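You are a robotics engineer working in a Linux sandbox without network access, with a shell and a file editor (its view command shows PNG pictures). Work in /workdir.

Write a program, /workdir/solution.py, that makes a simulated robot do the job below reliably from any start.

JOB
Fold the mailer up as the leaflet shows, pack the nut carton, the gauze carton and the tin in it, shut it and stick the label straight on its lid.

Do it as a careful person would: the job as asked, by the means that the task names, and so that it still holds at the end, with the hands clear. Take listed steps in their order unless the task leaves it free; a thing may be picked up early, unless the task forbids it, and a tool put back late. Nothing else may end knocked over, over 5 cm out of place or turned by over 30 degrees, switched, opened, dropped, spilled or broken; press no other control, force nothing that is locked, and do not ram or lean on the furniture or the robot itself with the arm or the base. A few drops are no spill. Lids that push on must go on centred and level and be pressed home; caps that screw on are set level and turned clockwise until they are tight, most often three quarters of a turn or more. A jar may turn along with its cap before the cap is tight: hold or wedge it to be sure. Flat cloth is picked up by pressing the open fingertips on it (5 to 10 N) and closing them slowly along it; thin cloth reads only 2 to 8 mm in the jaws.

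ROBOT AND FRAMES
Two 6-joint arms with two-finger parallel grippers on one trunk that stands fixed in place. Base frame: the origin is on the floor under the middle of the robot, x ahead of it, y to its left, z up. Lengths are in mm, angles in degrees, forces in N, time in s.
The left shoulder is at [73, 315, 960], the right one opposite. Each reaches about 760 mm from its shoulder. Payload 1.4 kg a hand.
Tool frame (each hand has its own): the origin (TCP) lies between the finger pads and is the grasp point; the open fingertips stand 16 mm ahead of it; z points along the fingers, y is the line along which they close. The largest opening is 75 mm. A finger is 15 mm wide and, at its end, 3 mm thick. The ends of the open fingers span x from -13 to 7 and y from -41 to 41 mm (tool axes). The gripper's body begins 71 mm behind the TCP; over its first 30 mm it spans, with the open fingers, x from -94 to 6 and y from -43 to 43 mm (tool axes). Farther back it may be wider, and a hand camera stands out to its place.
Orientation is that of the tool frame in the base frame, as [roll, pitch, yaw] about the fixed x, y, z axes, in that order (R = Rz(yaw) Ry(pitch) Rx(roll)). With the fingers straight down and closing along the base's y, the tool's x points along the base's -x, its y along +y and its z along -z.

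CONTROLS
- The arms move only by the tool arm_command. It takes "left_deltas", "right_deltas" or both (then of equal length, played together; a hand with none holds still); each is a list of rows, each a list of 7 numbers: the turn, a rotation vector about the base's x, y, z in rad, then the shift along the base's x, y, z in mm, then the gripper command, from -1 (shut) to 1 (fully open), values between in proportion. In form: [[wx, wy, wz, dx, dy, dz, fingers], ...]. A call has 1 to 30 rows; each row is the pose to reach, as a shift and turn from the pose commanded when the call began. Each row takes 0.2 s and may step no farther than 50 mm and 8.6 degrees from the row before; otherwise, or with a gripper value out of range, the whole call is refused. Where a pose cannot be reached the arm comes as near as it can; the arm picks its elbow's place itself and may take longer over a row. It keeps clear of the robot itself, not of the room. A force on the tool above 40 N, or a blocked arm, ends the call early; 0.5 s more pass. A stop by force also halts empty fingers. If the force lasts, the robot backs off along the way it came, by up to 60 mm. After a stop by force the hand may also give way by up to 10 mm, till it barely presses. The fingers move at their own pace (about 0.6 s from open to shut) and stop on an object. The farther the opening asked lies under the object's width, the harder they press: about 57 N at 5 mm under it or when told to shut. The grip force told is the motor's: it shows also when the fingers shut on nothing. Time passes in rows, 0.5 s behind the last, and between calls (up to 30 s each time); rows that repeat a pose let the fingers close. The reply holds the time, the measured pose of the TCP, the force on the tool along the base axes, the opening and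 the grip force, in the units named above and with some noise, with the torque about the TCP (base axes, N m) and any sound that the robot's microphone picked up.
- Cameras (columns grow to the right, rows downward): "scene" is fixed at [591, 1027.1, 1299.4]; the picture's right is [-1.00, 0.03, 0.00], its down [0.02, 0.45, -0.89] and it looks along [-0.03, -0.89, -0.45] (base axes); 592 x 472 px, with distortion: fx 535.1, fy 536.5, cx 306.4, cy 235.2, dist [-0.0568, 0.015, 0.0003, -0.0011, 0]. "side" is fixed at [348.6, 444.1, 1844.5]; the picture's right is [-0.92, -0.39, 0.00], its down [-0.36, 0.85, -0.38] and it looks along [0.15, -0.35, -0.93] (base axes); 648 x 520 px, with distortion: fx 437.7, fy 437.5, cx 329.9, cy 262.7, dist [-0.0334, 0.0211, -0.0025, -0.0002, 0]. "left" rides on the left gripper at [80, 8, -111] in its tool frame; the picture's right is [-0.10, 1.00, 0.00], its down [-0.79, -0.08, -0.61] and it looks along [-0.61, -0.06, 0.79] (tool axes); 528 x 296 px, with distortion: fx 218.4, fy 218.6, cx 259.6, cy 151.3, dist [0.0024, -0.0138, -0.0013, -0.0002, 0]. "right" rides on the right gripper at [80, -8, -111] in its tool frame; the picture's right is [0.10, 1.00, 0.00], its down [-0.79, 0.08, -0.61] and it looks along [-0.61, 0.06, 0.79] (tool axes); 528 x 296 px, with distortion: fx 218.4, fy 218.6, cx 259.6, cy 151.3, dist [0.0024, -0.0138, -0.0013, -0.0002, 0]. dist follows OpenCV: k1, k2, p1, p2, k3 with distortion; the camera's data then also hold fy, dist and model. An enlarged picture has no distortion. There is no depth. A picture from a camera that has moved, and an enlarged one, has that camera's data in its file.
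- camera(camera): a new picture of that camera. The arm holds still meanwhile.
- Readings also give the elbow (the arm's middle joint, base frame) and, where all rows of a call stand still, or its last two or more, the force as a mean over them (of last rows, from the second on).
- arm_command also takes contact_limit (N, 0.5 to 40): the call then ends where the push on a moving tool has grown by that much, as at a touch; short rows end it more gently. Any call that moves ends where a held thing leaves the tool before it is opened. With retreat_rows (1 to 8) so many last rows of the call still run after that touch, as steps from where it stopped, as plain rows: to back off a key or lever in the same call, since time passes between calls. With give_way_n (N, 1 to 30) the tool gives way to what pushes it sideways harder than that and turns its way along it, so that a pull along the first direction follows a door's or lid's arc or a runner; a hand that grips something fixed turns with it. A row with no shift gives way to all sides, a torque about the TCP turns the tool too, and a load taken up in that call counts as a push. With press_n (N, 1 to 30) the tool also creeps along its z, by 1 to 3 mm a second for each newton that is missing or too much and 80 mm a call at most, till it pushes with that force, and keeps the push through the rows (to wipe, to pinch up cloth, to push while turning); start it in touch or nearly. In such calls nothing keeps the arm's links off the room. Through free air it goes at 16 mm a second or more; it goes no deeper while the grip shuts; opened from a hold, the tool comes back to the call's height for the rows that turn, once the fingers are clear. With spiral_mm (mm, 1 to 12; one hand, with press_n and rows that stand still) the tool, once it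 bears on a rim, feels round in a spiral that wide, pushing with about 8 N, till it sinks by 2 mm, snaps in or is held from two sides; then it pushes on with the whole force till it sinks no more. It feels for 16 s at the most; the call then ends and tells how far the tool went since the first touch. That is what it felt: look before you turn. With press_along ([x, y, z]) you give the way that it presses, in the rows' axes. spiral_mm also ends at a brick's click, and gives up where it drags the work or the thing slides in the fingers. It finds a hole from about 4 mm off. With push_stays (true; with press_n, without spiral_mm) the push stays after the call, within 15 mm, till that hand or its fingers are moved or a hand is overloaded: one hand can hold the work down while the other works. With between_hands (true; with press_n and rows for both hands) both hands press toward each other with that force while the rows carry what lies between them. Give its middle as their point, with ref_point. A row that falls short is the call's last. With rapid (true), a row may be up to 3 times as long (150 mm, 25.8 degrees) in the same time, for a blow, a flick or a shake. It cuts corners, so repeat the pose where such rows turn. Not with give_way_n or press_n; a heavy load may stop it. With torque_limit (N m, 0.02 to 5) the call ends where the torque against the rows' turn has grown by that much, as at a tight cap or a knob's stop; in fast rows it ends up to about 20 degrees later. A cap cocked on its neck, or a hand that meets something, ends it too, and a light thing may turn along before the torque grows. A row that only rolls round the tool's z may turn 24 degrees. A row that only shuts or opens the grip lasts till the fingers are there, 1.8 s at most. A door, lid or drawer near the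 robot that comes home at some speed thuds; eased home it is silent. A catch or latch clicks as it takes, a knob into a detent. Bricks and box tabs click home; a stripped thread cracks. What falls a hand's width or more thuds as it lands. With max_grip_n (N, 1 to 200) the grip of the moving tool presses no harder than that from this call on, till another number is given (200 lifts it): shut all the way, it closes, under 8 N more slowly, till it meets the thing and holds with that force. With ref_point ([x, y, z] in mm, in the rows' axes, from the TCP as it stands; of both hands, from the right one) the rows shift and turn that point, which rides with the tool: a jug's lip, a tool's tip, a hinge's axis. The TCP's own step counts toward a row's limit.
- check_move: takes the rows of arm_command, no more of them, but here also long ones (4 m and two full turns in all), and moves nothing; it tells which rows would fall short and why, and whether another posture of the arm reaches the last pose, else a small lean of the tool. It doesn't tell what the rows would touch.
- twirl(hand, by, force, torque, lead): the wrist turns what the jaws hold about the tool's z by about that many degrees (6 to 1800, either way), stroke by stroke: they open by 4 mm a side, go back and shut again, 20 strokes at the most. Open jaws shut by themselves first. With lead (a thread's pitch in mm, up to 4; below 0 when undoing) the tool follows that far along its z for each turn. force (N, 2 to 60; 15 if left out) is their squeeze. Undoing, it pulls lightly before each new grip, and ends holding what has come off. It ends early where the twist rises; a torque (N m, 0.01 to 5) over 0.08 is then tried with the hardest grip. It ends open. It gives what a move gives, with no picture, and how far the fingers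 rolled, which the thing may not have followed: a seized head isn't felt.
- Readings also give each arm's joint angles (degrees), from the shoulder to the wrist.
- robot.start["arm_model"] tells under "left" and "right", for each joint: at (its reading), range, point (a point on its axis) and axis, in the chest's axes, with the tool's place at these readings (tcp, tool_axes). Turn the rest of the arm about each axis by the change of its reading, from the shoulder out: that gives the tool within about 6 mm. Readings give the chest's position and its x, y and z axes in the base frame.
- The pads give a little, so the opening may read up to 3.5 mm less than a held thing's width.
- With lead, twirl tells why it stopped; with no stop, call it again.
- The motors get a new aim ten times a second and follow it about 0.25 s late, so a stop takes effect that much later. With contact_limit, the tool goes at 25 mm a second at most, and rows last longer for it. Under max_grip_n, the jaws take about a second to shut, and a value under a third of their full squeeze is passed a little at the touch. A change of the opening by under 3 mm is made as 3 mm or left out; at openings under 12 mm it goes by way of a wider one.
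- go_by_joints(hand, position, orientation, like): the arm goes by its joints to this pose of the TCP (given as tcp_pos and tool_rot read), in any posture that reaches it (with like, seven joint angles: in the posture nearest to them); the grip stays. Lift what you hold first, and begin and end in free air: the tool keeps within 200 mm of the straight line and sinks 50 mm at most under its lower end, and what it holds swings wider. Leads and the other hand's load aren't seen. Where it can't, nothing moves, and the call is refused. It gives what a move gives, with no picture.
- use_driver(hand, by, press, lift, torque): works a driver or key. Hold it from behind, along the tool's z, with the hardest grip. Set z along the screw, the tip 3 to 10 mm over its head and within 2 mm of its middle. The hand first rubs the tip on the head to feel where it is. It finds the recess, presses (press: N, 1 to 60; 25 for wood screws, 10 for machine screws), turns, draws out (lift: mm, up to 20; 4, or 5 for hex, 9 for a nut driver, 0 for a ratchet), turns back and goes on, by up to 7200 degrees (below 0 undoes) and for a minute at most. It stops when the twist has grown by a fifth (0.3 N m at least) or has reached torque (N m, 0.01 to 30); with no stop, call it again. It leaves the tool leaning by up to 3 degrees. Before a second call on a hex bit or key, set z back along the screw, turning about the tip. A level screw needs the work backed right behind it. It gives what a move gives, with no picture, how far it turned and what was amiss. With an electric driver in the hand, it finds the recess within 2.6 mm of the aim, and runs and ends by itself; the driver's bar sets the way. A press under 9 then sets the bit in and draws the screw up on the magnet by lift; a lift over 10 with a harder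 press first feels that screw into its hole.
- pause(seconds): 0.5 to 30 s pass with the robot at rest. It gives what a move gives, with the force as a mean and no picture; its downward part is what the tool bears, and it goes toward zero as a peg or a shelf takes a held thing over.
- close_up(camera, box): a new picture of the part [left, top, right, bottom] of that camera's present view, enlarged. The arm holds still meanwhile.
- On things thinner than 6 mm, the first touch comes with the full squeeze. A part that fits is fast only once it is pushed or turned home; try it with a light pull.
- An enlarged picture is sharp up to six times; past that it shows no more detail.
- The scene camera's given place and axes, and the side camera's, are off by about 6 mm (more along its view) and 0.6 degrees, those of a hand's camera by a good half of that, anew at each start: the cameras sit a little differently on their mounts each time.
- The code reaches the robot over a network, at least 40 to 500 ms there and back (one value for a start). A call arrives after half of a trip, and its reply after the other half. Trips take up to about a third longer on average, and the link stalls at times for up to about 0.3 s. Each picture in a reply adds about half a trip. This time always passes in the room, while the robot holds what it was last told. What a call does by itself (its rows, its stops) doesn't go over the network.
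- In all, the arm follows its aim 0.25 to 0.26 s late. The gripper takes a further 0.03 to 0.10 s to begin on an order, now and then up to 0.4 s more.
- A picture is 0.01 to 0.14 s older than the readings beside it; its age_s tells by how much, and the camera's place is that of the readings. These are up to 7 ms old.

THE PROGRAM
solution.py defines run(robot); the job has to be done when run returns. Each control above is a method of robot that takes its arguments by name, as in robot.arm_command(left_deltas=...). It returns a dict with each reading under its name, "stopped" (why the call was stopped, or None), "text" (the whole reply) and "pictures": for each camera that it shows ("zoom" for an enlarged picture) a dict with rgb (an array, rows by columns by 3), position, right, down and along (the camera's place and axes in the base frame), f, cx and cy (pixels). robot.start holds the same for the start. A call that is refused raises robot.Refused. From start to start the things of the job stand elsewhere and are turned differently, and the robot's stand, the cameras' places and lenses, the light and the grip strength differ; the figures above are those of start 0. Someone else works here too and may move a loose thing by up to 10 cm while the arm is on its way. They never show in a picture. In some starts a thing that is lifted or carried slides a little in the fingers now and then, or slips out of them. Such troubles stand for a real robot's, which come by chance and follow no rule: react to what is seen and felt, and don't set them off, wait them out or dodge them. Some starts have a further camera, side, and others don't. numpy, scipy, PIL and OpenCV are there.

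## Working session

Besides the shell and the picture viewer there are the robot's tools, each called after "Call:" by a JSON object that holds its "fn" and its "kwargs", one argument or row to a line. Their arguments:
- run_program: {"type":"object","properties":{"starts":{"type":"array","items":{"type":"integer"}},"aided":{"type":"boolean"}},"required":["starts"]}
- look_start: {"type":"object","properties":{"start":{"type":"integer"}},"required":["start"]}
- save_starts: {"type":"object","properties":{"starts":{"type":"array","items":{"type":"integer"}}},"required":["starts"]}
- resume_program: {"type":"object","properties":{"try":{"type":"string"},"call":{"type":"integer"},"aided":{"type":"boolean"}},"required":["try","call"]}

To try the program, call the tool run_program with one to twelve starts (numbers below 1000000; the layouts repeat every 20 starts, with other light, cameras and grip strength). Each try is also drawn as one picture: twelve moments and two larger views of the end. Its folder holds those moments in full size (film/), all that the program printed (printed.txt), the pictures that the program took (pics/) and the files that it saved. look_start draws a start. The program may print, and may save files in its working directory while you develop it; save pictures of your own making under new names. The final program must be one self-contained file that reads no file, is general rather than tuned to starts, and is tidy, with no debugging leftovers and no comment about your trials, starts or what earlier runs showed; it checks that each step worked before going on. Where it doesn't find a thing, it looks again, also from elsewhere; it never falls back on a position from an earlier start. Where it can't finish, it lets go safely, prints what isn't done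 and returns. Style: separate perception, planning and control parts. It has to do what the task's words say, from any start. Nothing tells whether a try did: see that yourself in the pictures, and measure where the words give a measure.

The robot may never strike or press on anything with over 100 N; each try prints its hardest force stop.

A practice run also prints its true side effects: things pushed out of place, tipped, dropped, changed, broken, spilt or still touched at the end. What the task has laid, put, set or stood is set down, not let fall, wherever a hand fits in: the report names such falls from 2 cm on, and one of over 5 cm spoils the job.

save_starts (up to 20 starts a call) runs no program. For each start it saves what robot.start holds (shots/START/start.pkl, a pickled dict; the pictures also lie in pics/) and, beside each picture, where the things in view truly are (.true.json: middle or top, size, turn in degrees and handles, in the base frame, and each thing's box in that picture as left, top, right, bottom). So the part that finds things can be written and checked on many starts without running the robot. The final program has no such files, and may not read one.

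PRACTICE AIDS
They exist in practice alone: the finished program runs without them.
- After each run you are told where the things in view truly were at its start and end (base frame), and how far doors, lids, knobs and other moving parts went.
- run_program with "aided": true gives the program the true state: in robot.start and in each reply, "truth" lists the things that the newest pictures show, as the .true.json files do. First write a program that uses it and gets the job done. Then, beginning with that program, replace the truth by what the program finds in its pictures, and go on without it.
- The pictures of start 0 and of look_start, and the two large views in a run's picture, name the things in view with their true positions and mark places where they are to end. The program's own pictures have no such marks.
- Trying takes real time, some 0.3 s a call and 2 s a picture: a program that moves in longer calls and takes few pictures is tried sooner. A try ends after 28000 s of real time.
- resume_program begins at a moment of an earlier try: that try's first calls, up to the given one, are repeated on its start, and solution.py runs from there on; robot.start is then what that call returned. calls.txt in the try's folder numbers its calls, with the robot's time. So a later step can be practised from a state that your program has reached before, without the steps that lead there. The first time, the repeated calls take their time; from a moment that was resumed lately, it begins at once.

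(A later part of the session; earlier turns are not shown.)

```bash
cd /workdir && awk '/^def run/{p=1} p' runs/008_start1/solution.py | cut -c1-220; echo ----; awk '/^def run/{p=1} p' runs/021_start1/solution.py | cut -c1-220;echo ----; cut -c1-330 exp_start.py | tail -8; echo ----; cut -c1-400 exp_back.py | tail -8; echo ---; grep -n -A14 'def sweep' /tmp/src_048/job.py; cat fake.py | cut -c1-220
```

```text
def run(robot):
    w=World();r=DevRig(robot,w);r.note(robot.start);m=r.truth['mailer']
    w.may_have_slid(0,0,flat_frame(*m['centre'][:2],m['yaw']));w.cov[0,0]=w.cov[1,1]=25;w.cov[5,5]=1
    home={h:frame(aim((0,0,-1),(-1,0,0)),(330,SIDE[h]*400,900)) for h in HANDS}
    r.move({h:[home[h]] for h in HANDS})
    for h in HANDS:
        c=w.ground[:3,3];d=unit((c-BASE[h])*[1,1,0]);s=np.cross(UP,d)
        for (a,b,z,fw,sd,ro,gap) in ((-60,0,130,.1,0,0,75),(-30,0,60,.2,0,0,0),(-60,60,110,.4,-.4,-60,75),(-60,-60,110,.4,.4,60,75),(30,0,90,.7,0,0,0),(-100,0,50,0,-.3,70,75),(0,30,50,.4,.3,-70,75)):
            T=frame(aim(-UP+d*fw+s*sd,rot(UP,ro)@-d),c+a*d+b*s+z*UP)
            r.move({h:[Goal(T,gap)]},dwell=3);e0=r.settle(h,tries=0);e1=r.settle(h,tries=1,within=.5);e2=r.settle(h,tries=1,within=.5)
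            t0=time.time();v=r.picture(h);p0=r.tip(h)
            n=0
            if z==60 or (z==50 and a==0): n=w.observe_fingertips(r.picture(h,apply(r.tool(h),[(6,-gap/2-15,-5),(6,gap/2+15,45)])))
            t1=time.time();cn=w.observe([v]);r.keep(v,True)
            print(h,'%.1f %.1f %.1f'%(e0,e1,e2),n,sum(cn.values()),r.tip(h)-p0,w.x[w.at[h]][30:36],'%.1f %.1f'%(t1-t0,time.time()-t1))
        r.move({h:[Goal(frame(T[:3,:3],T[:3,3]+80*UP),0),home[h]]})
    print(w.x[:6]);r.checkpoint('cal')
----
def run(robot):
    w,r=restore(robot,CK);j=DevJob(r);G=w.ground[:3,:3]
    j.planner.things['feeder']=apply(flat_frame(522,-309,-72),filled(_block(-60,60,-85,60,0,76),12))
    j.table_edge=245;j.look()
    for i in range(2): j.drag([blend(w.ground,flat_frame(385,0,-88),s) for s in np.linspace(0,1,5)]);j.look()
    r.checkpoint('placed')
    j.pry('left','front','front',(-30,-123.9),(0,1),10,[(0,35,0),(0,20,0)],55);j.look()
    j.pry('left','back','wingL',(-100,213.1),(.335,-.942),6,[(0,-10,15),(.3,20,15)],40);j.look()
    r.checkpoint('pried')
    G=w.ground[:3,:3]
    j.sweep('left','back','wingL',(-110,209.5),(.335,-.942),14,150,fan(facing(G@(.1,-.3,-1),G@(.335,-.942,0)),range(-24,25,8),range(-60,61,10),(-20,0,20),(2,.3,.3)),[(0,150,0),(.3,190,0)]);j.look();r.snap()
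    G=w.ground[:3,:3]
    j.sweep('left','front','front',(-25,-123.9),(0,1),14,150,fan(facing(G@(0,.5,-1),G[:,1]),range(-16,17,8),range(-40,41,10),(-45,0,45,90),(2,.3,.1)),[(0,150,0),(.3,190,0)]);j.look();r.snap()
    r.checkpoint('walls')
----
        r.move({hand:[Goal(Q,0,-3*UP)]},speed=5);j.trace('set',hand)
    r.wait(6);r.snap()
    g=lambda a: apply(w.panels(tilt=0,front=a)['front'],(0,-112,1.5))
    Q=frame(p=g(30)-g(A))@Q
    r.move({hand:[Goal(Q,28)]},speed=3);j.trace('open',hand)
    r.move({hand:[Goal(Q,40),Goal(frame(p=-50*Q[:3,2])@Q,40)]},speed=8);j.trace('out',hand)
    w.expect('tilt',0);w.expect('back',30);w.expect('front',30)
    j.look();r.snap();r.checkpoint('started')
----
def run(robot):
    w,r,j=setup(robot);G=w.ground[:3,:3]
    W=r.wait
    def wait(t): W(t);r.snap(at=(0,0,90))
    r.wait=wait
    j.sweep('left','back','tuck',(-71.9,255),(1,0),32,148,fan(facing(G@(1,.3,-.4),G[:,1]),range(-36,37,12),range(-36,37,12),range(-84,85,14),(.3,.3,.03)),[(0,150,0),(.3,195,0)])
    del r.wait
    j.look();r.snap(at=(0,0,90));r.checkpoint('back')
---
114:    def sweep(self, hand, crease, panel, edge, inward, depth, angle, options, spots, *more):
115-        rig, other = self.rig, OTHER[hand]
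116-        options, path = sweeping(self.world, crease, panel, edge, inward, depth, angle, BENDING * crease_length(crease), options, *more)
117-        work, hold = self.pair(hand, options, path, spots, 20)
118-        top = max(range(len(work)), key=lambda i: work[i].folds.get(crease, -90))
119-        self.hold(other, hold)
120-        self.world.expect('tilt', 0)
121-        self.travel(hand, work[0])
122-        for i in range(1, top + 1, 5):
123-            rig.move({hand: work[i:min(i + 5, top + 1)]}, speed=6)
124-            self.trace('sweep', hand)
125-        rig.wait(10)
126-        rig.move({hand: work[top + 1:]}, speed=10)
127-        self.let_go(other, hold)
128-        self.world.expect(crease, 0.585 * angle, 10)
"""dry run of solution.py against a kinematic stand-in: catches code and planning errors.  python3 fake.py"""
import sys,time,numpy as np
import solution as S
from solution import *
class Fake:
    Refused=RuntimeError
    def __init__(s):
        d=pickle.loads(zlib.decompress(base64.b64decode(S.CK)));s.P=dict(d['rig']['aimed']);s.g=dict(d['rig']['gap']);s.cams=d['cams'];s.t=0;s.n=0;s.start=s.rep()
    def rep(s):
        r=dict(stopped=None,text='',time_s=round(s.t,1))
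        for h in HANDS: r.update({h+'_tcp_pos':s.P[h][:3,3],h+'_tool_rot':Rotation.from_matrix(s.P[h][:3,:3]).as_euler('xyz',degrees=True),h+'_joint angles':np.insert(joints_for(h,s.P[h]),2,0),h+'_finger_gap':s.g[h],h+'_
        return r
    def arm_command(s,**k):
        s.n+=1
        for h in HANDS:
            if h+'_deltas' in k: d=k[h+'_deltas'][-1];n=len(k[h+'_deltas']);s.P[h]=frame(rot_of(d[:3])@s.P[h][:3,:3],s.P[h][:3,3]+d[3:6]);s.g[h]=(d[6]+1)*37.5
        s.t+=.2*n+.7;return s.rep()
    def pause(s,seconds): s.t+=seconds;return s.rep()
    def camera(s,camera,box=None): p=dict(s.cams[camera],rgb=np.zeros(s.cams[camera]['rgb'],np.uint8));return dict(pictures={camera:p,'zoom':p})
    close_up=camera
import os;os.makedirs('/tmp/fake',exist_ok=True);os.chdir('/tmp/fake');os.system('rm -f *')
DevJob.see=lambda s,*a,**k:None;DevRig.say=DevJob.trace=lambda *a,**k:None
Rig.met_nothing=lambda *a:False
DevRig.truth['label']=dict(centre=vec(0,0,0),yaw=0)
f=Fake();t=time.time();S.run(f);print('calls',f.n,'sim',f.t,'cpu',time.time()-t)
```

```bash
cd /workdir && for r in 055 059 060 062 063; do echo "== $r"; awk '/^def run/{p=1} p' runs/${r}_start1/solution.py | cut -c1-260; done; cat /tmp/sub.py; python3 - <<'E'
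import pickle
T=pickle.load(open('truths.pkl','rb'))
print(T[1]['mailer'],T[1]['label'],T[1]['tin'])
E
```

```text
== 055
def run(robot):
    w,r,j=setup(robot);ck,look=tools(w,r,j);h='left'
    P=r.extra[0];Q=frame(p=-12*UP)@P
    def t(): j.trace(f'g {r.opening(h)} {r.reply["left_finger_force"]}',h)
    r.move({h:[Goal(Q,34)]},speed=3,dwell=3,max_grip_n=200);t()
    for dz,g in ((2,20),(3,16),(4,12.5),(4,9.3),(-4,9.3),(-10,9.3)):
        r.move({h:[Goal(frame(p=dz*UP)@Q,g)]},speed=10,dwell=4);t()
    r.move({h:[Goal(Q,40)]},dwell=6);t()
    r.checkpoint('open')
== 059
def run(robot):
    w,r,j=setup(robot);ck,look=tools(w,r,j);h='left';r.adrift.clear()
    for n in ('front','back','outerL','topL','innerL','front_earL','back_earL'): w.expect(n,89,2)
    w.expect('lid',0,2)
    P=(385,110,-92)
    j.release('left',105);r.say('relL');j.release('right');r.say('relR');look('right');j.grasp(h,'front',[dict(front=88),dict(place=P,roll=48,outerR=48,front_earR=90,back_earR=90)])
    j.shift(h,flat_frame(*P));look('right');ck('moved')
    j.ear('right','back_earR',150);j.ear('right','front_earR',148);look('right');ck('ears')
    j.park('right');j.tip(h,'R',48);look('right');ck('tipped')
    j.roll('right','R');r.grip('right',40);r.move({'right':[r.goal['right']@frame(p=-100*UP)]},speed=10);look('right');r.snap();ck('box')
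== 060
def run(robot):
    w,r,j=setup(robot);ck,look=tools(w,r,j);h='left';r.adrift.clear();r.aimed['right']=read_pose(r.reply,'right');r.push['right']=0*UP;r.goal['right']=r.tool('right')
    for n in ('front','back','outerL','topL','innerL','front_earL','back_earL'): w.expect(n,89,2)
    w.expect('lid',0,2)
    P=(385,110,-92)
    j.release('left',105);r.say('relL');j.release('right');r.say('relR');look('right');j.grasp(h,'front',[dict(front=88),dict(place=P,roll=-16)])
    j.shift(h,flat_frame(*P));look('right');ck('moved')
    j.ear('right','back_earR',150);j.ear('right','front_earR',148);look('right');ck('ears')
    j.roll('right','R');look('right');r.snap();ck('box')
== 062
def run(robot):
    w,r,j=setup(robot);ck,look=tools(w,r,j)
    j.roll('right','R');look('right');r.snap();ck('box')
== 063
def run(robot):
    w,r,j=setup(robot);ck,look=tools(w,r,j);h='right';G=w.ground
    def path(R):
        p=apply(G,(83,0,74));part=foremost(R,-UP)
        return [Goal(placed(R,p+u*UP,part),0) for u in (30,5)]+[Goal(placed(R,p,part),0,-f*UP) for f in (4,8,12,16,20,25)]
    work=j.plan(h,(fan(facing(-UP,G[:3,1]),range(-30,31,10),range(-30,31,10),(0,45,90),(1,1,.02)),path))
    j.travel(h,work[0]);r.move({h:work[1:2]},speed=8);r.settle(h)
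    for g in work[2:]: r.move({h:[g]},speed=3,dwell=3);r.say('press',[h])
    r.move({h:work[1::-1]});look('right');r.snap();ck('box')
def sub(f,a,b):
    f='/workdir/src/'+f+'.py';s=open(f).read();assert s.count(a)==1,(f,a[:40],s.count(a));open(f,'w').write(s.replace(a,b))
def put(f,name,text):
    """replace the def/class `name` (top level or method) by text; append if absent"""
    import re
    f='/workdir/src/'+f+'.py';s=open(f).read();m=re.search(r'^( *)(def|class) '+name+r'\b',s,re.M);text=text.strip('\n')
    if not m: s=s.rstrip('\n')+('\n\n' if text.startswith(' ') else '\n\n\n')+text+'\n'
    else:
        e=re.compile(r'\n+(?= {0,%d}\S)'%len(m.group(1))).search(s,m.end());end=e.start() if e else len(s.rstrip('\n'))
        s=s[:m.start()]+text+s[end:] if text else s[:m.start()].rstrip('\n')+s[end:]
    open(f,'w').write(s)
{'name': 'mailer', 'centre': [404.0, -60.0, 741.0], 'size': [176.0, 108.0, 3.0], 'yaw': -97.0, 'tilt': 0, 'foot_top_z': [740.0, 743.0], 'box': [-21, 156, 12, 191]} {'name': 'label', 'centre': [484.0, -322.0, 815.0], 'size': [60.0, 85.0, 0.0], 'yaw': -72.0, 'tilt': 0, 'foot_top_z': [814.0, 816.0]} {'name': 'tin', 'centre': [462.0, 372.0, 758.0], 'size': [48.0, 48.0, 17.0], 'yaw': 74.0, 'tilt': 0, 'foot_top_z': [750.0, 767.0], 'box': [151, 157, 167, 173]}
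```

```bash
cd /workdir && for r in 037 039 048 050; do echo "== $r"; awk '/^def run/{p=1} p' runs/${r}_start1/solution.py | grep -E "pry|take|sweep|grasp|ear" | cut -c1-330; done; python3 - <<'E'
import cv2,numpy as np,glob
ims=[]
for s in (0,3,6,8,11,13,16,19):
    f=lambda c:cv2.imread(glob.glob(f'shots/{s}/pics/*_{c}.png')[0])
    a=cv2.resize(f('scene'),(320,255),interpolation=cv2.INTER_AREA);b=cv2.resize(f('side'),(320,255),interpolation=cv2.INTER_AREA)
    cv2.putText(a,str(s),(5,20),0,.7,(0,255,255),2);ims.append(np.hstack([a,b]))
cv2.imwrite('/tmp/m.jpg',np.vstack([np.hstack(ims[i:i+2]) for i in range(0,8,2)]))
E
```

```text
== 037
    j.pry(hand,*E,8,33,S);j.look();r.checkpoint('pried')
    hold=j.take(hand,*E,5,A,S);r.wait(6);P=r.goal[hand];j.let_go(other,hold);j.park(other);r.snap()
== 039
    j.sweep('left','front','front',(-25,-123.9),(0,1),16,150,fan(facing(G@(0,.5,-1),G[:,1]),range(-24,37,12),range(-36,37,12),range(-84,85,14),(1,.3,.1)),[(0,40,22),(.3,60,22),(.6,78,22)])
    j.sweep('left','back','tuck',(-71.9,255),(1,0),16,146,fan(facing(G@(1,.3,-.7),G[:,1]),range(-36,37,12),range(-36,37,12),range(-84,85,14),(.3,.3,.03)),[(0,150,0),(.3,195,0)])
== 048
    work,hold=j.pair(hand,*sweeping(w,'front','front',(-25,-123.9),(0,1),14,150,120,fan(facing(G@(0,.5,-1),G[:,1]),range(-24,37,12),range(-36,37,12),range(-84,85,14),(1,.3,.1))),[(0,40,25),(.3,60,25),(.6,78,25)],20)
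== 050
    j.park('left');j.grasp('right','back',[dict(tilt=0,back=84)]);look();ck('held')
    j.ear('left','back_earL',154);j.park('left');j.release('right');look();ck('ear')
    j.park('left');j.grasp('right','front',[dict(tilt=0,front=86),dict(front=86,roll=-48,outerL=48)]);look()
    j.ear('left','front_earL',154);j.park('left');j.tip('right','L',48);look();ck('tipped')
    j.park('left');j.release('right');j.grasp('right','back',[dict(tilt=0,back=87)]);look();ck('ready')
```

View /tmp/m.jpg

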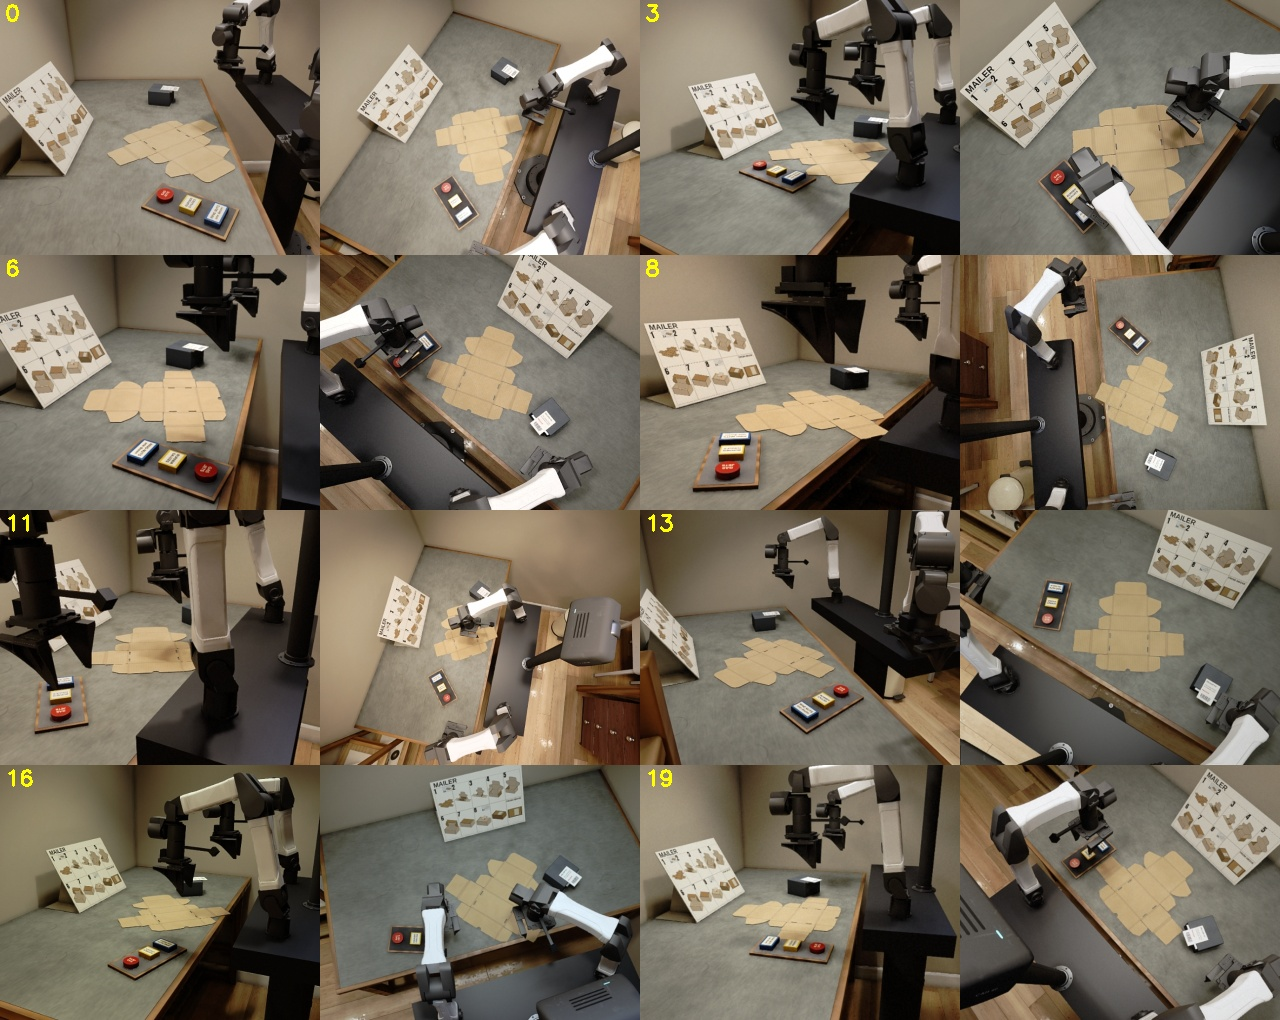

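```bash
cd /workdir && cp -r src /workdir/tools/src_074 && cat > /tmp/e.py <<'E'
SURVEY=[(-22,0,85,85,90,0),(8,-20,110,85,90,0),(28,0,85,80,90,0),(52,0,85,80,90,0)]
@guarded
def run(robot):
    w=World();r=DevRig(robot,w);r.note(robot.start);vs=[]
    for a,b in zip(SURVEY,SURVEY[::-1]):
        r.move({h:[Goal(link_frames(h,s)[6],0) for s in np.linspace(joints_for(h,r.goal[h]),q,5)[1:]] for h,q in zip(HANDS,(a,b))},speed=45,turn=8,dwell=3)
        vs+=[r.picture(h) for h in HANDS]
    vs+=[r.picture(c) for c in r.cameras if c not in HANDS]+[v for c,v in r.cameras.items() if c not in HANDS]
    r.record(vs,'survey')
E
./mk.sh < /tmp/e.py; python3 - <<'E'
from solution import *
for q in SURVEY+[(0,8,100,45,90,0)]:
    T=link_frames('left',q)[6];print(T[:3,3],apply(T,(80,8,-111)))
import pickle
for s in range(20):
    d=pickle.load(open(f'shots/{s}/start.pkl','rb'));print(s,np.round(d['left_tcp_pos']),np.round(d['right_tcp_pos']),end=' | ')
E
```

```text
[ 298.5  396.4 1060.8] [ 204.6  367.  1156.3]
[ 210.3  278.9 1024.9] [ 123.   299.2 1128.5]
[ 305.9  169.2 1061.6] [ 216.1  226.1 1148.1]
[ 231.5   80.5 1061.6] [ 172.5  169.  1148.1]
[438.2 300.  968.7] [ 316.5  308.  1031.3]
0 [252. 589. 954.] [268. -57. 954.] | 1 [286. 563. 956.] [ 284. -426.  953.] | 2 [318. 395. 954.] [270.  14. 957.] | 3 [339. 204. 956.] [ 302. -138.  955.] | 4 [284. 565. 956.] [ 286. -427.  952.] | 5 [256. 585. 954.] [266. -55. 955.] | 6 [ 286.  170. 1015.] [ 274. -443.  954.] | 7 [252. 588. 956.] [270.  -4. 957.] | 8 [ 191.  520. 1023.] [ 306. -382.  954.] | 9 [301. 550. 957.] [ 276. -440.  955.] | 10 [261. 582. 956.] [ 296. -405.  954.] | 11 [259. 466. 976.] [ 312. -111.  956.] | 12 [261. 470. 954.] [ 314. -106.  956.] | 13 [248. 590. 957.] [ 300. -396.  954.] | 14 [293. 158. 985.] [ 287. -428.  995.]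 | 15 [351. 366. 956.] [268. -30. 956.] | 16 [359. 247. 955.] [ 262.  -68. 1015.] | 17 [294. 556. 957.] [ 311. -121.  955.] | 18 [ 212.  506. 1010.] [ 294. -407.  953.] | 19 [ 318.  283. 1009.] [ 308. -378.  953.] | 
```

Call:
{"fn": "run_program", "kwargs": {
  "starts": [20,21,22,23,26,28,31,39],
  "aided": true
}}

```text
start 20: the program ran to its end; ended at 11 s after 14 calls; force stops 0; side effects: none; picture: runs/075_start20/film.png
truly, at the start (base frame, mm): mailer middle [549.0, 41.0, 741.0], turned 35.0 degrees; nut carton middle [437.0, 471.0, 758.0], turned -121.0 degrees; mailer inside top [546.0, 45.0, 743.0], turned 35.0 degrees; gauze carton middle [502.0, 433.0, 758.0], turned -121.0 degrees; tin middle [568.0, 392.0, 758.0], turned -121.0 degrees; label middle [517.0, -347.0, 815.0], turned -104.0 degrees; label feeder middle [557.0, -357.0, 777.0], turned -104.0 degrees; order parts board middle [502.0, 433.0, 745.0], turned -121.0 degrees; mailer left inner wall middle [384.0, -75.0, 741.0], turned to 0.0 degrees (shut 90.0, open 0.0); mailer tuck flap middle [398.0, 255.0, 741.0], turned to -0.0 degrees (shut 90.0, open 0.0); mailer left wall top middle [416.0, -53.0, 741.0], turned to 0.0 degrees (shut 90.0, open 0.0); mailer left front ear middle [510.0, -93.0, 741.0], turned to -0.0 degrees (shut 90.0, open 0.0)
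truly, at the end (base frame, mm): mailer middle [549.0, 41.0, 741.0], turned 35.0 degrees; nut carton middle [437.0, 471.0, 758.0], turned -121.0 degrees; mailer inside top [546.0, 45.0, 743.0], turned 35.0 degrees; gauze carton middle [502.0, 433.0, 758.0], turned -121.0 degrees; tin middle [568.0, 392.0, 758.0], turned -121.0 degrees; label middle [517.0, -347.0, 815.0], turned -104.0 degrees; mailer left lid wing middle [362.0, 126.0, 741.0], turned to 0.0 degrees (shut 90.0, open 0.0); mailer left back ear middle [409.0, 50.0, 741.0], turned to 0.0 degrees (shut 90.0, open 0.0); label feeder middle [557.0, -357.0, 777.0], turned -104.0 degrees; mailer left inner wall middle [384.0, -75.0, 741.0], turned to 0.0 degrees (shut 90.0, open 0.0); mailer left wall top middle [416.0, -53.0, 741.0], turned to 0.0 degrees (shut 90.0, open 0.0); mailer lid middle [446.0, 186.0, 741.0], turned to -0.0 degrees (shut 90.0, open 0.0); mailer tuck flap middle [398.0, 255.0, 741.0], turned to -0.0 degrees (shut 90.0, open 0.0); mailer left outer wall middle [447.0, -30.0, 741.0], turned to -0.0 degrees (shut 90.0, open 0.0); mailer back wall middle [497.0, 115.0, 741.0], turned to -0.0 degrees (shut 90.0, open 0.0)
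truly, parts that move: mailer left inner wall turns from 90 (shut) to 0 (open) degrees: 0 at the start, 0 to 0 on the way, 0 at the end; mailer tuck flap turns from 90 (shut) to 0 (open) degrees: -0 at the start, -0 to -0 on the way, -0 at the end; mailer left wall top turns from 90 (shut) to 0 (open) degrees: 0 at the start, 0 to 0 on the way, 0 at the end; mailer left front ear turns from 90 (shut) to 0 (open) degrees: -0 at the start, -0 to -0 on the way, -0 at the end; mailer left back ear turns from 90 (shut) to 0 (open) degrees: 0 at the start, 0 to 0 on the way, 0 at the end; mailer left outer wall turns from 90 (shut) to 0 (open) degrees: -0 at the start, -0 to -0 on the way, -0 at the end; mailer left lid wing turns from 90 (shut) to 0 (open) degrees: 0 at the start, 0 to 0 on the way, 0 at the end; mailer lid turns from 90 (shut) to 0 (open) degrees: -0 at the start, -0 to -0 on the way, -0 at the end

start 21: the program ran to its end; ended at 19 s after 14 calls; force stops 0; side effects: none; picture: runs/075_start21/film.png
truly, at the start (base frame, mm): mailer middle [404.0, -60.0, 741.0], turned -97.0 degrees; nut carton middle [609.0, 330.0, 758.0], turned 74.0 degrees; mailer inside top [408.0, -60.0, 743.0], turned -97.0 degrees; gauze carton middle [537.0, 351.0, 758.0], turned 74.0 degrees; tin middle [462.0, 372.0, 758.0], turned 74.0 degrees; label middle [484.0, -321.0, 815.0], turned -72.0 degrees; mailer right inner wall middle [379.0, -259.0, 741.0], turned to 0.0 degrees (shut 90.0, open 0.0); mailer right wall top middle [384.0, -221.0, 741.0], turned to 0.0 degrees (shut 90.0, open 0.0); label feeder middle [523.0, -309.0, 777.0], turned -72.0 degrees; mailer right outer wall middle [388.0, -183.0, 741.0], turned to -0.0 degrees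 (shut 90.0, open 0.0); mailer right front ear middle [303.0, -157.0, 741.0], turned to -0.0 degrees (shut 90.0, open 0.0); mailer right back ear middle [478.0, -179.0, 741.0], turned to 0.0 degrees (shut 90.0, open 0.0); order parts board middle [537.0, 351.0, 745.0], turned 74.0 degrees; mailer right lid wing middle [567.0, -184.0, 741.0], turned to 0.0 degrees (shut 90.0, open 0.0); mailer front wall middle [315.0, -49.0, 741.0], turned to 0.0 degrees (shut 90.0, open 0.0)
truly, at the end (base frame, mm): mailer middle [404.0, -60.0, 741.0], turned -97.0 degrees; nut carton middle [609.0, 330.0, 758.0], turned 74.0 degrees; mailer inside top [408.0, -60.0, 743.0], turned -97.0 degrees; gauze carton middle [537.0, 351.0, 758.0], turned 74.0 degrees; tin middle [462.0, 372.0, 758.0], turned 74.0 degrees; label middle [484.0, -321.0, 815.0], turned -72.0 degrees; mailer left front ear middle [330.0, 59.0, 741.0], turned to -0.0 degrees (shut 90.0, open 0.0); mailer right inner wall middle [379.0, -259.0, 741.0], turned to 0.0 degrees (shut 90.0, open 0.0); mailer front wall middle [315.0, -49.0, 741.0], turned to 0.0 degrees (shut 90.0, open 0.0); label feeder middle [523.0, -309.0, 777.0], turned -72.0 degrees; mailer left outer wall middle [419.0, 63.0, 741.0], turned to -0.0 degrees (shut 90.0, open 0.0); mailer right wall top middle [384.0, -221.0, 741.0], turned to 0.0 degrees (shut 90.0, open 0.0); mailer left wall top middle [424.0, 102.0, 741.0], turned to 0.0 degrees (shut 90.0, open 0.0); mailer left inner wall middle [428.0, 140.0, 741.0], turned to 0.0 degrees (shut 90.0, open 0.0); mailer right outer wall middle [388.0, -183.0, 741.0], turned to -0.0 degrees (shut 90.0, open 0.0); mailer right front ear middle [303.0, -157.0, 741.0], turned to -0.0 degrees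 (shut 90.0, open 0.0)
truly, parts that move: mailer right inner wall turns from 90 (shut) to 0 (open) degrees: 0 at the start, 0 to 0 on the way, 0 at the end; mailer right wall top turns from 90 (shut) to 0 (open) degrees: 0 at the start, 0 to 0 on the way, 0 at the end; mailer right outer wall turns from 90 (shut) to 0 (open) degrees: -0 at the start, -0 to -0 on the way, -0 at the end; mailer right front ear turns from 90 (shut) to 0 (open) degrees: -0 at the start, -0 to -0 on the way, -0 at the end; mailer right back ear turns from 90 (shut) to 0 (open) degrees: 0 at the start, 0 to 0 on the way, 0 at the end; mailer right lid wing turns from 90 (shut) to 0 (open) degrees: 0 at the start, 0 to 0 on the way, 0 at the end; mailer front wall turns from 90 (shut) to 0 (open) degrees: 0 at the start, 0 to 0 on the way, 0 at the end; mailer left front ear turns from 90 (shut) to 0 (open) degrees: -0 at the start, -0 to -0 on the way, -0 at the end

start 22: the program ran to its end; ended at 11 s after 14 calls; force stops 0; side effects: none; picture: runs/075_start22/film.png
truly, at the start (base frame, mm): mailer middle [486.0, 130.0, 741.0], turned -148.0 degrees; nut carton middle [454.0, 446.0, 758.0], turned 98.0 degrees; mailer inside top [488.0, 127.0, 743.0], turned -148.0 degrees; gauze carton middle [380.0, 435.0, 758.0], turned 98.0 degrees; tin middle [303.0, 424.0, 758.0], turned 98.0 degrees; label middle [459.0, -263.0, 815.0], turned -83.0 degrees; mailer right inner wall middle [315.0, 24.0, 741.0], turned to 0.0 degrees (shut 90.0, open 0.0); mailer right wall top middle [347.0, 44.0, 741.0], turned to 0.0 degrees (shut 90.0, open 0.0); mailer right outer wall middle [381.0, 65.0, 741.0], turned to -0.0 degrees (shut 90.0, open 0.0); order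 parts board middle [380.0, 435.0, 745.0], turned 98.0 degrees; mailer right front ear middle [347.0, 148.0, 741.0], turned to -0.0 degrees (shut 90.0, open 0.0); mailer right back ear middle [440.0, -2.0, 741.0], turned to 0.0 degrees (shut 90.0, open 0.0); mailer front wall middle [439.0, 206.0, 741.0], turned to 0.0 degrees (shut 90.0, open 0.0); mailer right lid wing middle [491.0, -75.0, 741.0], turned to 0.0 degrees (shut 90.0, open 0.0); mailer left front ear middle [532.0, 262.0, 741.0], turned to -0.0 degrees (shut 90.0, open 0.0); mailer back wall middle [533.0, 54.0, 741.0], turned to -0.0 degrees (shut 90.0, open 0.0)
truly, at the end (base frame, mm): mailer middle [486.0, 130.0, 741.0], turned -148.0 degrees; nut carton middle [454.0, 446.0, 758.0], turned 98.0 degrees; mailer inside top [488.0, 127.0, 743.0], turned -148.0 degrees; gauze carton middle [380.0, 435.0, 758.0], turned 98.0 degrees; tin middle [303.0, 424.0, 758.0], turned 98.0 degrees; label middle [459.0, -263.0, 815.0], turned -83.0 degrees; mailer right inner wall middle [315.0, 24.0, 741.0], turned to 0.0 degrees (shut 90.0, open 0.0); mailer right wall top middle [347.0, 44.0, 741.0], turned to 0.0 degrees (shut 90.0, open 0.0); mailer right front ear middle [347.0, 148.0, 741.0], turned to -0.0 degrees (shut 90.0, open 0.0); mailer right outer wall middle [381.0, 65.0, 741.0], turned to -0.0 degrees (shut 90.0, open 0.0); label feeder middle [499.0, -258.0, 777.0], turned -83.0 degrees; mailer right back ear middle [440.0, -2.0, 741.0], turned to 0.0 degrees (shut 90.0, open 0.0); mailer front wall middle [439.0, 206.0, 741.0], turned to 0.0 degrees (shut 90.0, open 0.0); mailer back wall middle [533.0, 54.0, 741.0], turned to -0.0 degrees (shut 90.0, open 0.0); mailer right lid wing middle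 [491.0, -75.0, 741.0], turned to 0.0 degrees (shut 90.0, open 0.0)
truly, parts that move: mailer right inner wall turns from 90 (shut) to 0 (open) degrees: 0 at the start, 0 to 0 on the way, 0 at the end; mailer right wall top turns from 90 (shut) to 0 (open) degrees: 0 at the start, 0 to 0 on the way, 0 at the end; mailer right outer wall turns from 90 (shut) to 0 (open) degrees: -0 at the start, -0 to -0 on the way, -0 at the end; mailer right front ear turns from 90 (shut) to 0 (open) degrees: -0 at the start, -0 to -0 on the way, -0 at the end; mailer right back ear turns from 90 (shut) to 0 (open) degrees: 0 at the start, 0 to 0 on the way, 0 at the end; mailer front wall turns from 90 (shut) to 0 (open) degrees: 0 at the start, 0 to 0 on the way, 0 at the end; mailer right lid wing turns from 90 (shut) to 0 (open) degrees: 0 at the start, 0 to 0 on the way, 0 at the end; mailer left front ear turns from 90 (shut) to 0 (open) degrees: -0 at the start, -0 to -0 on the way, -0 at the end

start 23: the program ran to its end; ended at 13 s after 14 calls; force stops 0; side effects: none; picture: runs/075_start23/film.png
truly, at the start (base frame, mm): mailer middle [461.0, -60.0, 741.0], turned 45.0 degrees; nut carton middle [427.0, 252.0, 758.0], turned -97.0 degrees; mailer inside top [458.0, -57.0, 743.0], turned 45.0 degrees; gauze carton middle [501.0, 243.0, 758.0], turned -97.0 degrees; tin middle [578.0, 233.0, 758.0], turned -97.0 degrees; label middle [356.0, -349.0, 815.0], turned -82.0 degrees; mailer left back ear middle [321.0, -74.0, 741.0], turned to 0.0 degrees (shut 90.0, open 0.0); mailer left wall top middle [345.0, -175.0, 741.0], turned to 0.0 degrees (shut 90.0, open 0.0); mailer left outer wall middle [373.0, -147.0, 741.0], turned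 to -0.0 degrees (shut 90.0, open 0.0); mailer left inner wall middle [318.0, -201.0, 741.0], turned to 0.0 degrees (shut 90.0, open 0.0); mailer left lid wing middle [263.0, -7.0, 741.0], turned to 0.0 degrees (shut 90.0, open 0.0); mailer back wall middle [398.0, 4.0, 741.0], turned to -0.0 degrees (shut 90.0, open 0.0); mailer left front ear middle [446.0, -199.0, 741.0], turned to -0.0 degrees (shut 90.0, open 0.0); mailer lid middle [336.0, 66.0, 741.0], turned to -0.0 degrees (shut 90.0, open 0.0); label feeder middle [396.0, -344.0, 777.0], turned -82.0 degrees; mailer front wall middle [524.0, -123.0, 741.0], turned to 0.0 degrees (shut 90.0, open 0.0)
truly, at the end (base frame, mm): mailer middle [461.0, -60.0, 741.0], turned 45.0 degrees; nut carton middle [427.0, 252.0, 758.0], turned -97.0 degrees; mailer inside top [458.0, -57.0, 743.0], turned 45.0 degrees; gauze carton middle [501.0, 243.0, 758.0], turned -97.0 degrees; tin middle [578.0, 233.0, 758.0], turned -97.0 degrees; label middle [356.0, -349.0, 815.0], turned -82.0 degrees; label feeder middle [396.0, -344.0, 777.0], turned -82.0 degrees; mailer tuck flap middle [276.0, 126.0, 741.0], turned to -0.0 degrees (shut 90.0, open 0.0); mailer left lid wing middle [263.0, -7.0, 741.0], turned to 0.0 degrees (shut 90.0, open 0.0); mailer lid middle [336.0, 66.0, 741.0], turned to -0.0 degrees (shut 90.0, open 0.0); mailer left back ear middle [321.0, -74.0, 741.0], turned to 0.0 degrees (shut 90.0, open 0.0); mailer left inner wall middle [318.0, -201.0, 741.0], turned to 0.0 degrees (shut 90.0, open 0.0); mailer back wall middle [398.0, 4.0, 741.0], turned to -0.0 degrees (shut 90.0, open 0.0); mailer right lid wing middle [409.0, 139.0, 741.0], turned to 0.0 degrees (shut 90.0, open 0.0); mailer left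 wall top middle [345.0, -175.0, 741.0], turned to 0.0 degrees (shut 90.0, open 0.0); mailer left front ear middle [446.0, -199.0, 741.0], turned to -0.0 degrees (shut 90.0, open 0.0)
truly, parts that move: mailer left back ear turns from 90 (shut) to 0 (open) degrees: 0 at the start, 0 to 0 on the way, 0 at the end; mailer left wall top turns from 90 (shut) to 0 (open) degrees: 0 at the start, 0 to 0 on the way, 0 at the end; mailer left outer wall turns from 90 (shut) to 0 (open) degrees: -0 at the start, -0 to -0 on the way, -0 at the end; mailer left inner wall turns from 90 (shut) to 0 (open) degrees: 0 at the start, 0 to 0 on the way, 0 at the end; mailer left lid wing turns from 90 (shut) to 0 (open) degrees: 0 at the start, 0 to 0 on the way, 0 at the end; mailer back wall turns from 90 (shut) to 0 (open) degrees: -0 at the start, -0 to -0 on the way, -0 at the end; mailer left front ear turns from 90 (shut) to 0 (open) degrees: -0 at the start, -0 to -0 on the way, -0 at the end; mailer lid turns from 90 (shut) to 0 (open) degrees: -0 at the start, -0 to -0 on the way, -0 at the end

start 26: the program ran to its end; ended at 17 s after 14 calls; force stops 0; side effects: none; picture: runs/075_start26/film.png
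truly, at the start (base frame, mm): mailer middle [453.0, -60.0, 741.0], turned -71.0 degrees; nut carton middle [453.0, 258.0, 758.0], turned 80.0 degrees; mailer inside top [456.0, -59.0, 743.0], turned -71.0 degrees; gauze carton middle [379.0, 271.0, 758.0], turned 80.0 degrees; tin middle [302.0, 285.0, 758.0], turned 80.0 degrees; label middle [483.0, -370.0, 815.0], turned -104.0 degrees; mailer left inner wall middle [388.0, 130.0, 741.0], turned to 0.0 degrees (shut 90.0, open 0.0); mailer left wall top middle [400.0, 94.0, 741.0], turned to 0.0 degrees (shut 90.0, open 0.0); mailer left front ear middle [334.0, 15.0, 741.0], turned to -0.0 degrees (shut 90.0, open 0.0); mailer left outer wall middle [413.0, 57.0, 741.0], turned to -0.0 degrees (shut 90.0, open 0.0); order parts board middle [379.0, 271.0, 745.0], turned 80.0 degrees; mailer left back ear middle [501.0, 71.0, 741.0], turned to 0.0 degrees (shut 90.0, open 0.0); mailer front wall middle [368.0, -89.0, 741.0], turned to 0.0 degrees (shut 90.0, open 0.0); label feeder middle [523.0, -380.0, 777.0], turned -104.0 degrees; mailer left lid wing middle [587.0, 94.0, 741.0], turned to 0.0 degrees (shut 90.0, open 0.0); mailer back wall middle [538.0, -31.0, 741.0], turned to -0.0 degrees (shut 90.0, open 0.0)
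truly, at the end (base frame, mm): mailer middle [453.0, -60.0, 741.0], turned -71.0 degrees; nut carton middle [453.0, 258.0, 758.0], turned 80.0 degrees; mailer inside top [456.0, -59.0, 743.0], turned -71.0 degrees; gauze carton middle [379.0, 271.0, 758.0], turned 80.0 degrees; tin middle [302.0, 285.0, 758.0], turned 80.0 degrees; label middle [483.0, -370.0, 815.0], turned -104.0 degrees; mailer left front ear middle [334.0, 15.0, 741.0], turned to -0.0 degrees (shut 90.0, open 0.0); label feeder middle [523.0, -380.0, 777.0], turned -104.0 degrees; mailer left inner wall middle [388.0, 130.0, 741.0], turned to 0.0 degrees (shut 90.0, open 0.0); mailer left wall top middle [400.0, 94.0, 741.0], turned to 0.0 degrees (shut 90.0, open 0.0); mailer left outer wall middle [413.0, 57.0, 741.0], turned to -0.0 degrees (shut 90.0, open 0.0); mailer front wall middle [368.0, -89.0, 741.0], turned to 0.0 degrees (shut 90.0, open 0.0); mailer right front ear middle [404.0, -192.0, 741.0], turned to -0.0 degrees (shut 90.0, open 0.0); order parts board middle [379.0, 271.0, 745.0], turned 80.0 degrees; mailer right inner wall middle [517.0, -251.0, 741.0], turned to 0.0 degrees (shut 90.0, open 0.0); mailer left back ear middle [501.0, 71.0, 741.0], turned to 0.0 degrees (shut 90.0, open 0.0)
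truly, parts that move: mailer left inner wall turns from 90 (shut) to 0 (open) degrees: 0 at the start, 0 to 0 on the way, 0 at the end; mailer left wall top turns from 90 (shut) to 0 (open) degrees: 0 at the start, 0 to 0 on the way, 0 at the end; mailer left front ear turns from 90 (shut) to 0 (open) degrees: -0 at the start, -0 to -0 on the way, -0 at the end; mailer left outer wall turns from 90 (shut) to 0 (open) degrees: -0 at the start, -0 to -0 on the way, -0 at the end; mailer left back ear turns from 90 (shut) to 0 (open) degrees: 0 at the start, 0 to 0 on the way, 0 at the end; mailer front wall turns from 90 (shut) to 0 (open) degrees: 0 at the start, 0 to 0 on the way, 0 at the end; mailer left lid wing turns from 90 (shut) to 0 (open) degrees: 0 at the start, 0 to 0 on the way, 0 at the end; mailer back wall turns from 90 (shut) to 0 (open) degrees: -0 at the start, -0 to -0 on the way, -0 at the end

start 28: the program ran to its end; ended at 13 s after 14 calls; force stops 0; side effects: none; picture: runs/075_start28/film.png
truly, at the start (base frame, mm): mailer middle [471.0, 37.0, 741.0], turned -31.0 degrees; nut carton middle [529.0, 402.0, 758.0], turned 39.0 degrees; mailer inside top [473.0, 41.0, 743.0], turned -31.0 degrees; gauze carton middle [481.0, 460.0, 758.0], turned 39.0 degrees; tin middle [432.0, 520.0, 758.0], turned 39.0 degrees; label middle [523.0, -256.0, 815.0], turned -121.0 degrees; label feeder middle [558.0, -278.0, 777.0], turned -121.0 degrees; order parts board middle [481.0, 460.0, 745.0], turned 39.0 degrees; mailer right front ear middle [520.0, -94.0, 741.0], turned to -0.0 degrees (shut 90.0, open 0.0); mailer front wall middle [426.0, -40.0, 741.0], turned to 0.0 degrees (shut 90.0, open 0.0)
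truly, at the end (base frame, mm): mailer middle [471.0, 37.0, 741.0], turned -31.0 degrees; nut carton middle [529.0, 402.0, 758.0], turned 39.0 degrees; mailer inside top [473.0, 41.0, 743.0], turned -31.0 degrees; gauze carton middle [481.0, 460.0, 758.0], turned 39.0 degrees; tin middle [432.0, 520.0, 758.0], turned 39.0 degrees; label middle [523.0, -256.0, 815.0], turned -121.0 degrees; mailer left inner wall middle [298.0, 140.0, 741.0], turned to -0.0 degrees (shut 90.0, open 0.0); mailer left wall top middle [331.0, 120.0, 741.0], turned to -0.0 degrees (shut 90.0, open 0.0); mailer left front ear middle [333.0, 17.0, 741.0], turned to -0.0 degrees (shut 90.0, open 0.0); mailer left outer wall middle [364.0, 100.0, 741.0], turned to -0.0 degrees (shut 90.0, open 0.0); mailer left back ear middle [422.0, 168.0, 741.0], turned to 0.0 degrees (shut 90.0, open 0.0); mailer front wall middle [426.0, -40.0, 741.0], turned to 0.0 degrees (shut 90.0, open 0.0); label feeder middle [558.0, -278.0, 777.0], turned -121.0 degrees; mailer back wall middle [517.0, 114.0, 741.0], turned to -0.0 degrees (shut 90.0, open 0.0); mailer left lid wing middle [472.0, 242.0, 741.0], turned to 0.0 degrees (shut 90.0, open 0.0)
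truly, parts that move: mailer right front ear turns from 90 (shut) to 0 (open) degrees: -0 at the start, -0 to -0 on the way, -0 at the end; mailer front wall turns from 90 (shut) to 0 (open) degrees: 0 at the start, 0 to 0 on the way, 0 at the end; mailer left front ear turns from 90 (shut) to 0 (open) degrees: -0 at the start, -0 to -0 on the way, -0 at the end; mailer left wall top turns from 90 (shut) to 0 (open) degrees: -0 at the start, -0 to -0 on the way, -0 at the end; mailer left outer wall turns from 90 (shut) to 0 (open) degrees: -0 at the start, -0 to -0 on the way, -0 at the end; mailer left lid wing turns from 90 (shut) to 0 (open) degrees: 0 at the start, 0 to 0 on the way, 0 at the end; mailer left inner wall turns from 90 (shut) to 0 (open) degrees: -0 at the start, -0 to -0 on the way, -0 at the end; mailer left back ear turns from 90 (shut) to 0 (open) degrees: 0 at the start, 0 to 0 on the way, 0 at the end

start 31: the program ran to its end; ended at 14 s after 14 calls; force stops 0; side effects: none; picture: runs/075_start31/film.png
truly, at the start (base frame, mm): mailer middle [411.0, -93.0, 741.0], turned -149.0 degrees; nut carton middle [540.0, 217.0, 758.0], turned 43.0 degrees; mailer inside top [413.0, -96.0, 743.0], turned -149.0 degrees; gauze carton middle [489.0, 272.0, 758.0], turned 43.0 degrees; tin middle [436.0, 329.0, 758.0], turned 43.0 degrees; label middle [358.0, -480.0, 815.0], turned -117.0 degrees; mailer right outer wall middle [305.0, -157.0, 741.0], turned to -0.0 degrees (shut 90.0, open 0.0); mailer right wall top middle [271.0, -177.0, 741.0], turned to 0.0 degrees (shut 90.0, open 0.0); mailer right front ear middle [272.0, -73.0, 741.0], turned to -0.0 degrees (shut 90.0, open 0.0); mailer right inner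 wall middle [239.0, -196.0, 741.0], turned to 0.0 degrees (shut 90.0, open 0.0); mailer right back ear middle [363.0, -224.0, 741.0], turned to 0.0 degrees (shut 90.0, open 0.0); mailer front wall middle [365.0, -16.0, 741.0], turned to 0.0 degrees (shut 90.0, open 0.0); mailer back wall middle [457.0, -170.0, 741.0], turned to -0.0 degrees (shut 90.0, open 0.0); mailer right lid wing middle [414.0, -298.0, 741.0], turned to 0.0 degrees (shut 90.0, open 0.0); mailer lid middle [502.0, -245.0, 741.0], turned to -0.0 degrees (shut 90.0, open 0.0); mailer left front ear middle [459.0, 39.0, 741.0], turned to -0.0 degrees (shut 90.0, open 0.0)
truly, at the end (base frame, mm): mailer middle [411.0, -93.0, 741.0], turned -149.0 degrees; nut carton middle [540.0, 217.0, 758.0], turned 43.0 degrees; mailer inside top [413.0, -96.0, 743.0], turned -149.0 degrees; gauze carton middle [489.0, 272.0, 758.0], turned 43.0 degrees; tin middle [436.0, 329.0, 758.0], turned 43.0 degrees; label middle [358.0, -480.0, 815.0], turned -117.0 degrees; label feeder middle [394.0, -499.0, 777.0], turned -117.0 degrees; mailer right lid wing middle [414.0, -298.0, 741.0], turned to 0.0 degrees (shut 90.0, open 0.0); mailer right front ear middle [272.0, -73.0, 741.0], turned to -0.0 degrees (shut 90.0, open 0.0); mailer right back ear middle [363.0, -224.0, 741.0], turned to 0.0 degrees (shut 90.0, open 0.0); mailer front wall middle [365.0, -16.0, 741.0], turned to 0.0 degrees (shut 90.0, open 0.0); mailer right inner wall middle [239.0, -196.0, 741.0], turned to 0.0 degrees (shut 90.0, open 0.0); mailer right wall top middle [271.0, -177.0, 741.0], turned to 0.0 degrees (shut 90.0, open 0.0); mailer right outer wall middle [305.0, -157.0, 741.0], turned to -0.0 degrees (shut 90.0, open 0.0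); mailer left front ear middle [459.0, 39.0, 741.0], turned to -0.0 degrees (shut 90.0, open 0.0); mailer lid middle [502.0, -245.0, 741.0], turned to -0.0 degrees (shut 90.0, open 0.0)
truly, parts that move: mailer right outer wall turns from 90 (shut) to 0 (open) degrees: -0 at the start, -0 to -0 on the way, -0 at the end; mailer right wall top turns from 90 (shut) to 0 (open) degrees: 0 at the start, 0 to 0 on the way, 0 at the end; mailer right front ear turns from 90 (shut) to 0 (open) degrees: -0 at the start, -0 to -0 on the way, -0 at the end; mailer right inner wall turns from 90 (shut) to 0 (open) degrees: 0 at the start, 0 to 0 on the way, 0 at the end; mailer right back ear turns from 90 (shut) to 0 (open) degrees: 0 at the start, 0 to 0 on the way, 0 at the end; mailer front wall turns from 90 (shut) to 0 (open) degrees: 0 at the start, 0 to 0 on the way, 0 at the end; mailer back wall turns from 90 (shut) to 0 (open) degrees: -0 at the start, -0 to -0 on the way, -0 at the end; mailer right lid wing turns from 90 (shut) to 0 (open) degrees: 0 at the start, 0 to 0 on the way, 0 at the end

start 39: the program ran to its end; ended at 12 s after 14 calls; force stops 0; side effects: none; picture: runs/075_start39/film.png
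truly, at the start (base frame, mm): mailer middle [398.0, 65.0, 741.0], turned -92.0 degrees; nut carton middle [451.0, 369.0, 758.0], turned 88.0 degrees; mailer inside top [402.0, 65.0, 743.0], turned -92.0 degrees; gauze carton middle [376.0, 371.0, 758.0], turned 88.0 degrees; tin middle [298.0, 374.0, 758.0], turned 88.0 degrees; label middle [437.0, -221.0, 815.0], turned -116.0 degrees; mailer right front ear middle [306.0, -41.0, 741.0], turned to -0.0 degrees (shut 90.0, open 0.0); mailer front wall middle [308.0, 68.0, 741.0], turned to 0.0 degrees (shut 90.0, open 0.0); mailer right outer wall middle [394.0, -59.0, 741.0], turned to -0.0 degrees (shut 90.0, open 0.0); mailer right wall top middle [392.0, -98.0, 741.0], turned to 0.0 degrees (shut 90.0, open 0.0); mailer right inner wall middle [391.0, -136.0, 741.0], turned to 0.0 degrees (shut 90.0, open 0.0); mailer left front ear middle [313.0, 177.0, 741.0], turned to -0.0 degrees (shut 90.0, open 0.0); mailer right back ear middle [482.0, -47.0, 741.0], turned to 0.0 degrees (shut 90.0, open 0.0); mailer back wall middle [487.0, 62.0, 741.0], turned to -0.0 degrees (shut 90.0, open 0.0); mailer left outer wall middle [402.0, 189.0, 741.0], turned to -0.0 degrees (shut 90.0, open 0.0); order parts board middle [376.0, 371.0, 745.0], turned 88.0 degrees
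truly, at the end (base frame, mm): mailer middle [398.0, 65.0, 741.0], turned -92.0 degrees; nut carton middle [451.0, 369.0, 758.0], turned 88.0 degrees; mailer inside top [402.0, 65.0, 743.0], turned -92.0 degrees; gauze carton middle [376.0, 371.0, 758.0], turned 88.0 degrees; tin middle [298.0, 374.0, 758.0], turned 88.0 degrees; label middle [437.0, -221.0, 815.0], turned -116.0 degrees; mailer front wall middle [308.0, 68.0, 741.0], turned to 0.0 degrees (shut 90.0, open 0.0); mailer left front ear middle [313.0, 177.0, 741.0], turned to -0.0 degrees (shut 90.0, open 0.0); mailer right front ear middle [306.0, -41.0, 741.0], turned to -0.0 degrees (shut 90.0, open 0.0); label feeder middle [473.0, -238.0, 777.0], turned -116.0 degrees; mailer left outer wall middle [402.0, 189.0, 741.0], turned to -0.0 degrees (shut 90.0, open 0.0); mailer right outer wall middle [394.0, -59.0, 741.0], turned to -0.0 degrees (shut 90.0, open 0.0); mailer left wall top middle [403.0, 228.0, 741.0], turned to 0.0 degrees (shut 90.0, open 0.0); mailer right wall top middle [392.0, -98.0, 741.0], turned to 0.0 degrees (shut 90.0, open 0.0); mailer left inner wall middle [404.0, 266.0, 741.0], turned to 0.0 degrees (shut 90.0, open 0.0); mailer back wall middle [487.0, 62.0, 741.0], turned to -0.0 degrees (shut 90.0, open 0.0)
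truly, parts that move: mailer right front ear turns from 90 (shut) to 0 (open) degrees: -0 at the start, -0 to -0 on the way, -0 at the end; mailer front wall turns from 90 (shut) to 0 (open) degrees: 0 at the start, 0 to 0 on the way, 0 at the end; mailer right outer wall turns from 90 (shut) to 0 (open) degrees: -0 at the start, -0 to -0 on the way, -0 at the end; mailer right wall top turns from 90 (shut) to 0 (open) degrees: 0 at the start, 0 to 0 on the way, 0 at the end; mailer right inner wall turns from 90 (shut) to 0 (open) degrees: 0 at the start, 0 to 0 on the way, 0 at the end; mailer left front ear turns from 90 (shut) to 0 (open) degrees: -0 at the start, -0 to -0 on the way, -0 at the end; mailer right back ear turns from 90 (shut) to 0 (open) degrees: 0 at the start, 0 to 0 on the way, 0 at the end; mailer back wall turns from 90 (shut) to 0 (open) degrees: -0 at the start, -0 to -0 on the way, -0 at the end
```

```bash
cd /workdir; ls -d runs/075*; ls -la --time-style=full-iso runs/075*/views.pkl | awk '{print $7}' | cut -c1-8 | tr '\n' ' '
```

```text
runs/075_start20
runs/075_start21
runs/075_start22
runs/075_start23
runs/075_start26
runs/075_start28
runs/075_start31
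runs/075_start39
21:25:02 21:24:51 21:24:47 21:24:47 21:25:04 21:25:02 21:25:02 21:24:47 
```

```bash
cd /workdir
python3 - <<'E'
from lib import *
ims=[]
for s in (20,39):
    w,vs=reload(load(f'runs/075_start{s}/views.pkl')[0])
    ims+=[v.rgb[::-1,::-1] for v in vs[:8]]
sheet(ims,cols=4,size=(352,197))
E
```

```text
(no output)
```

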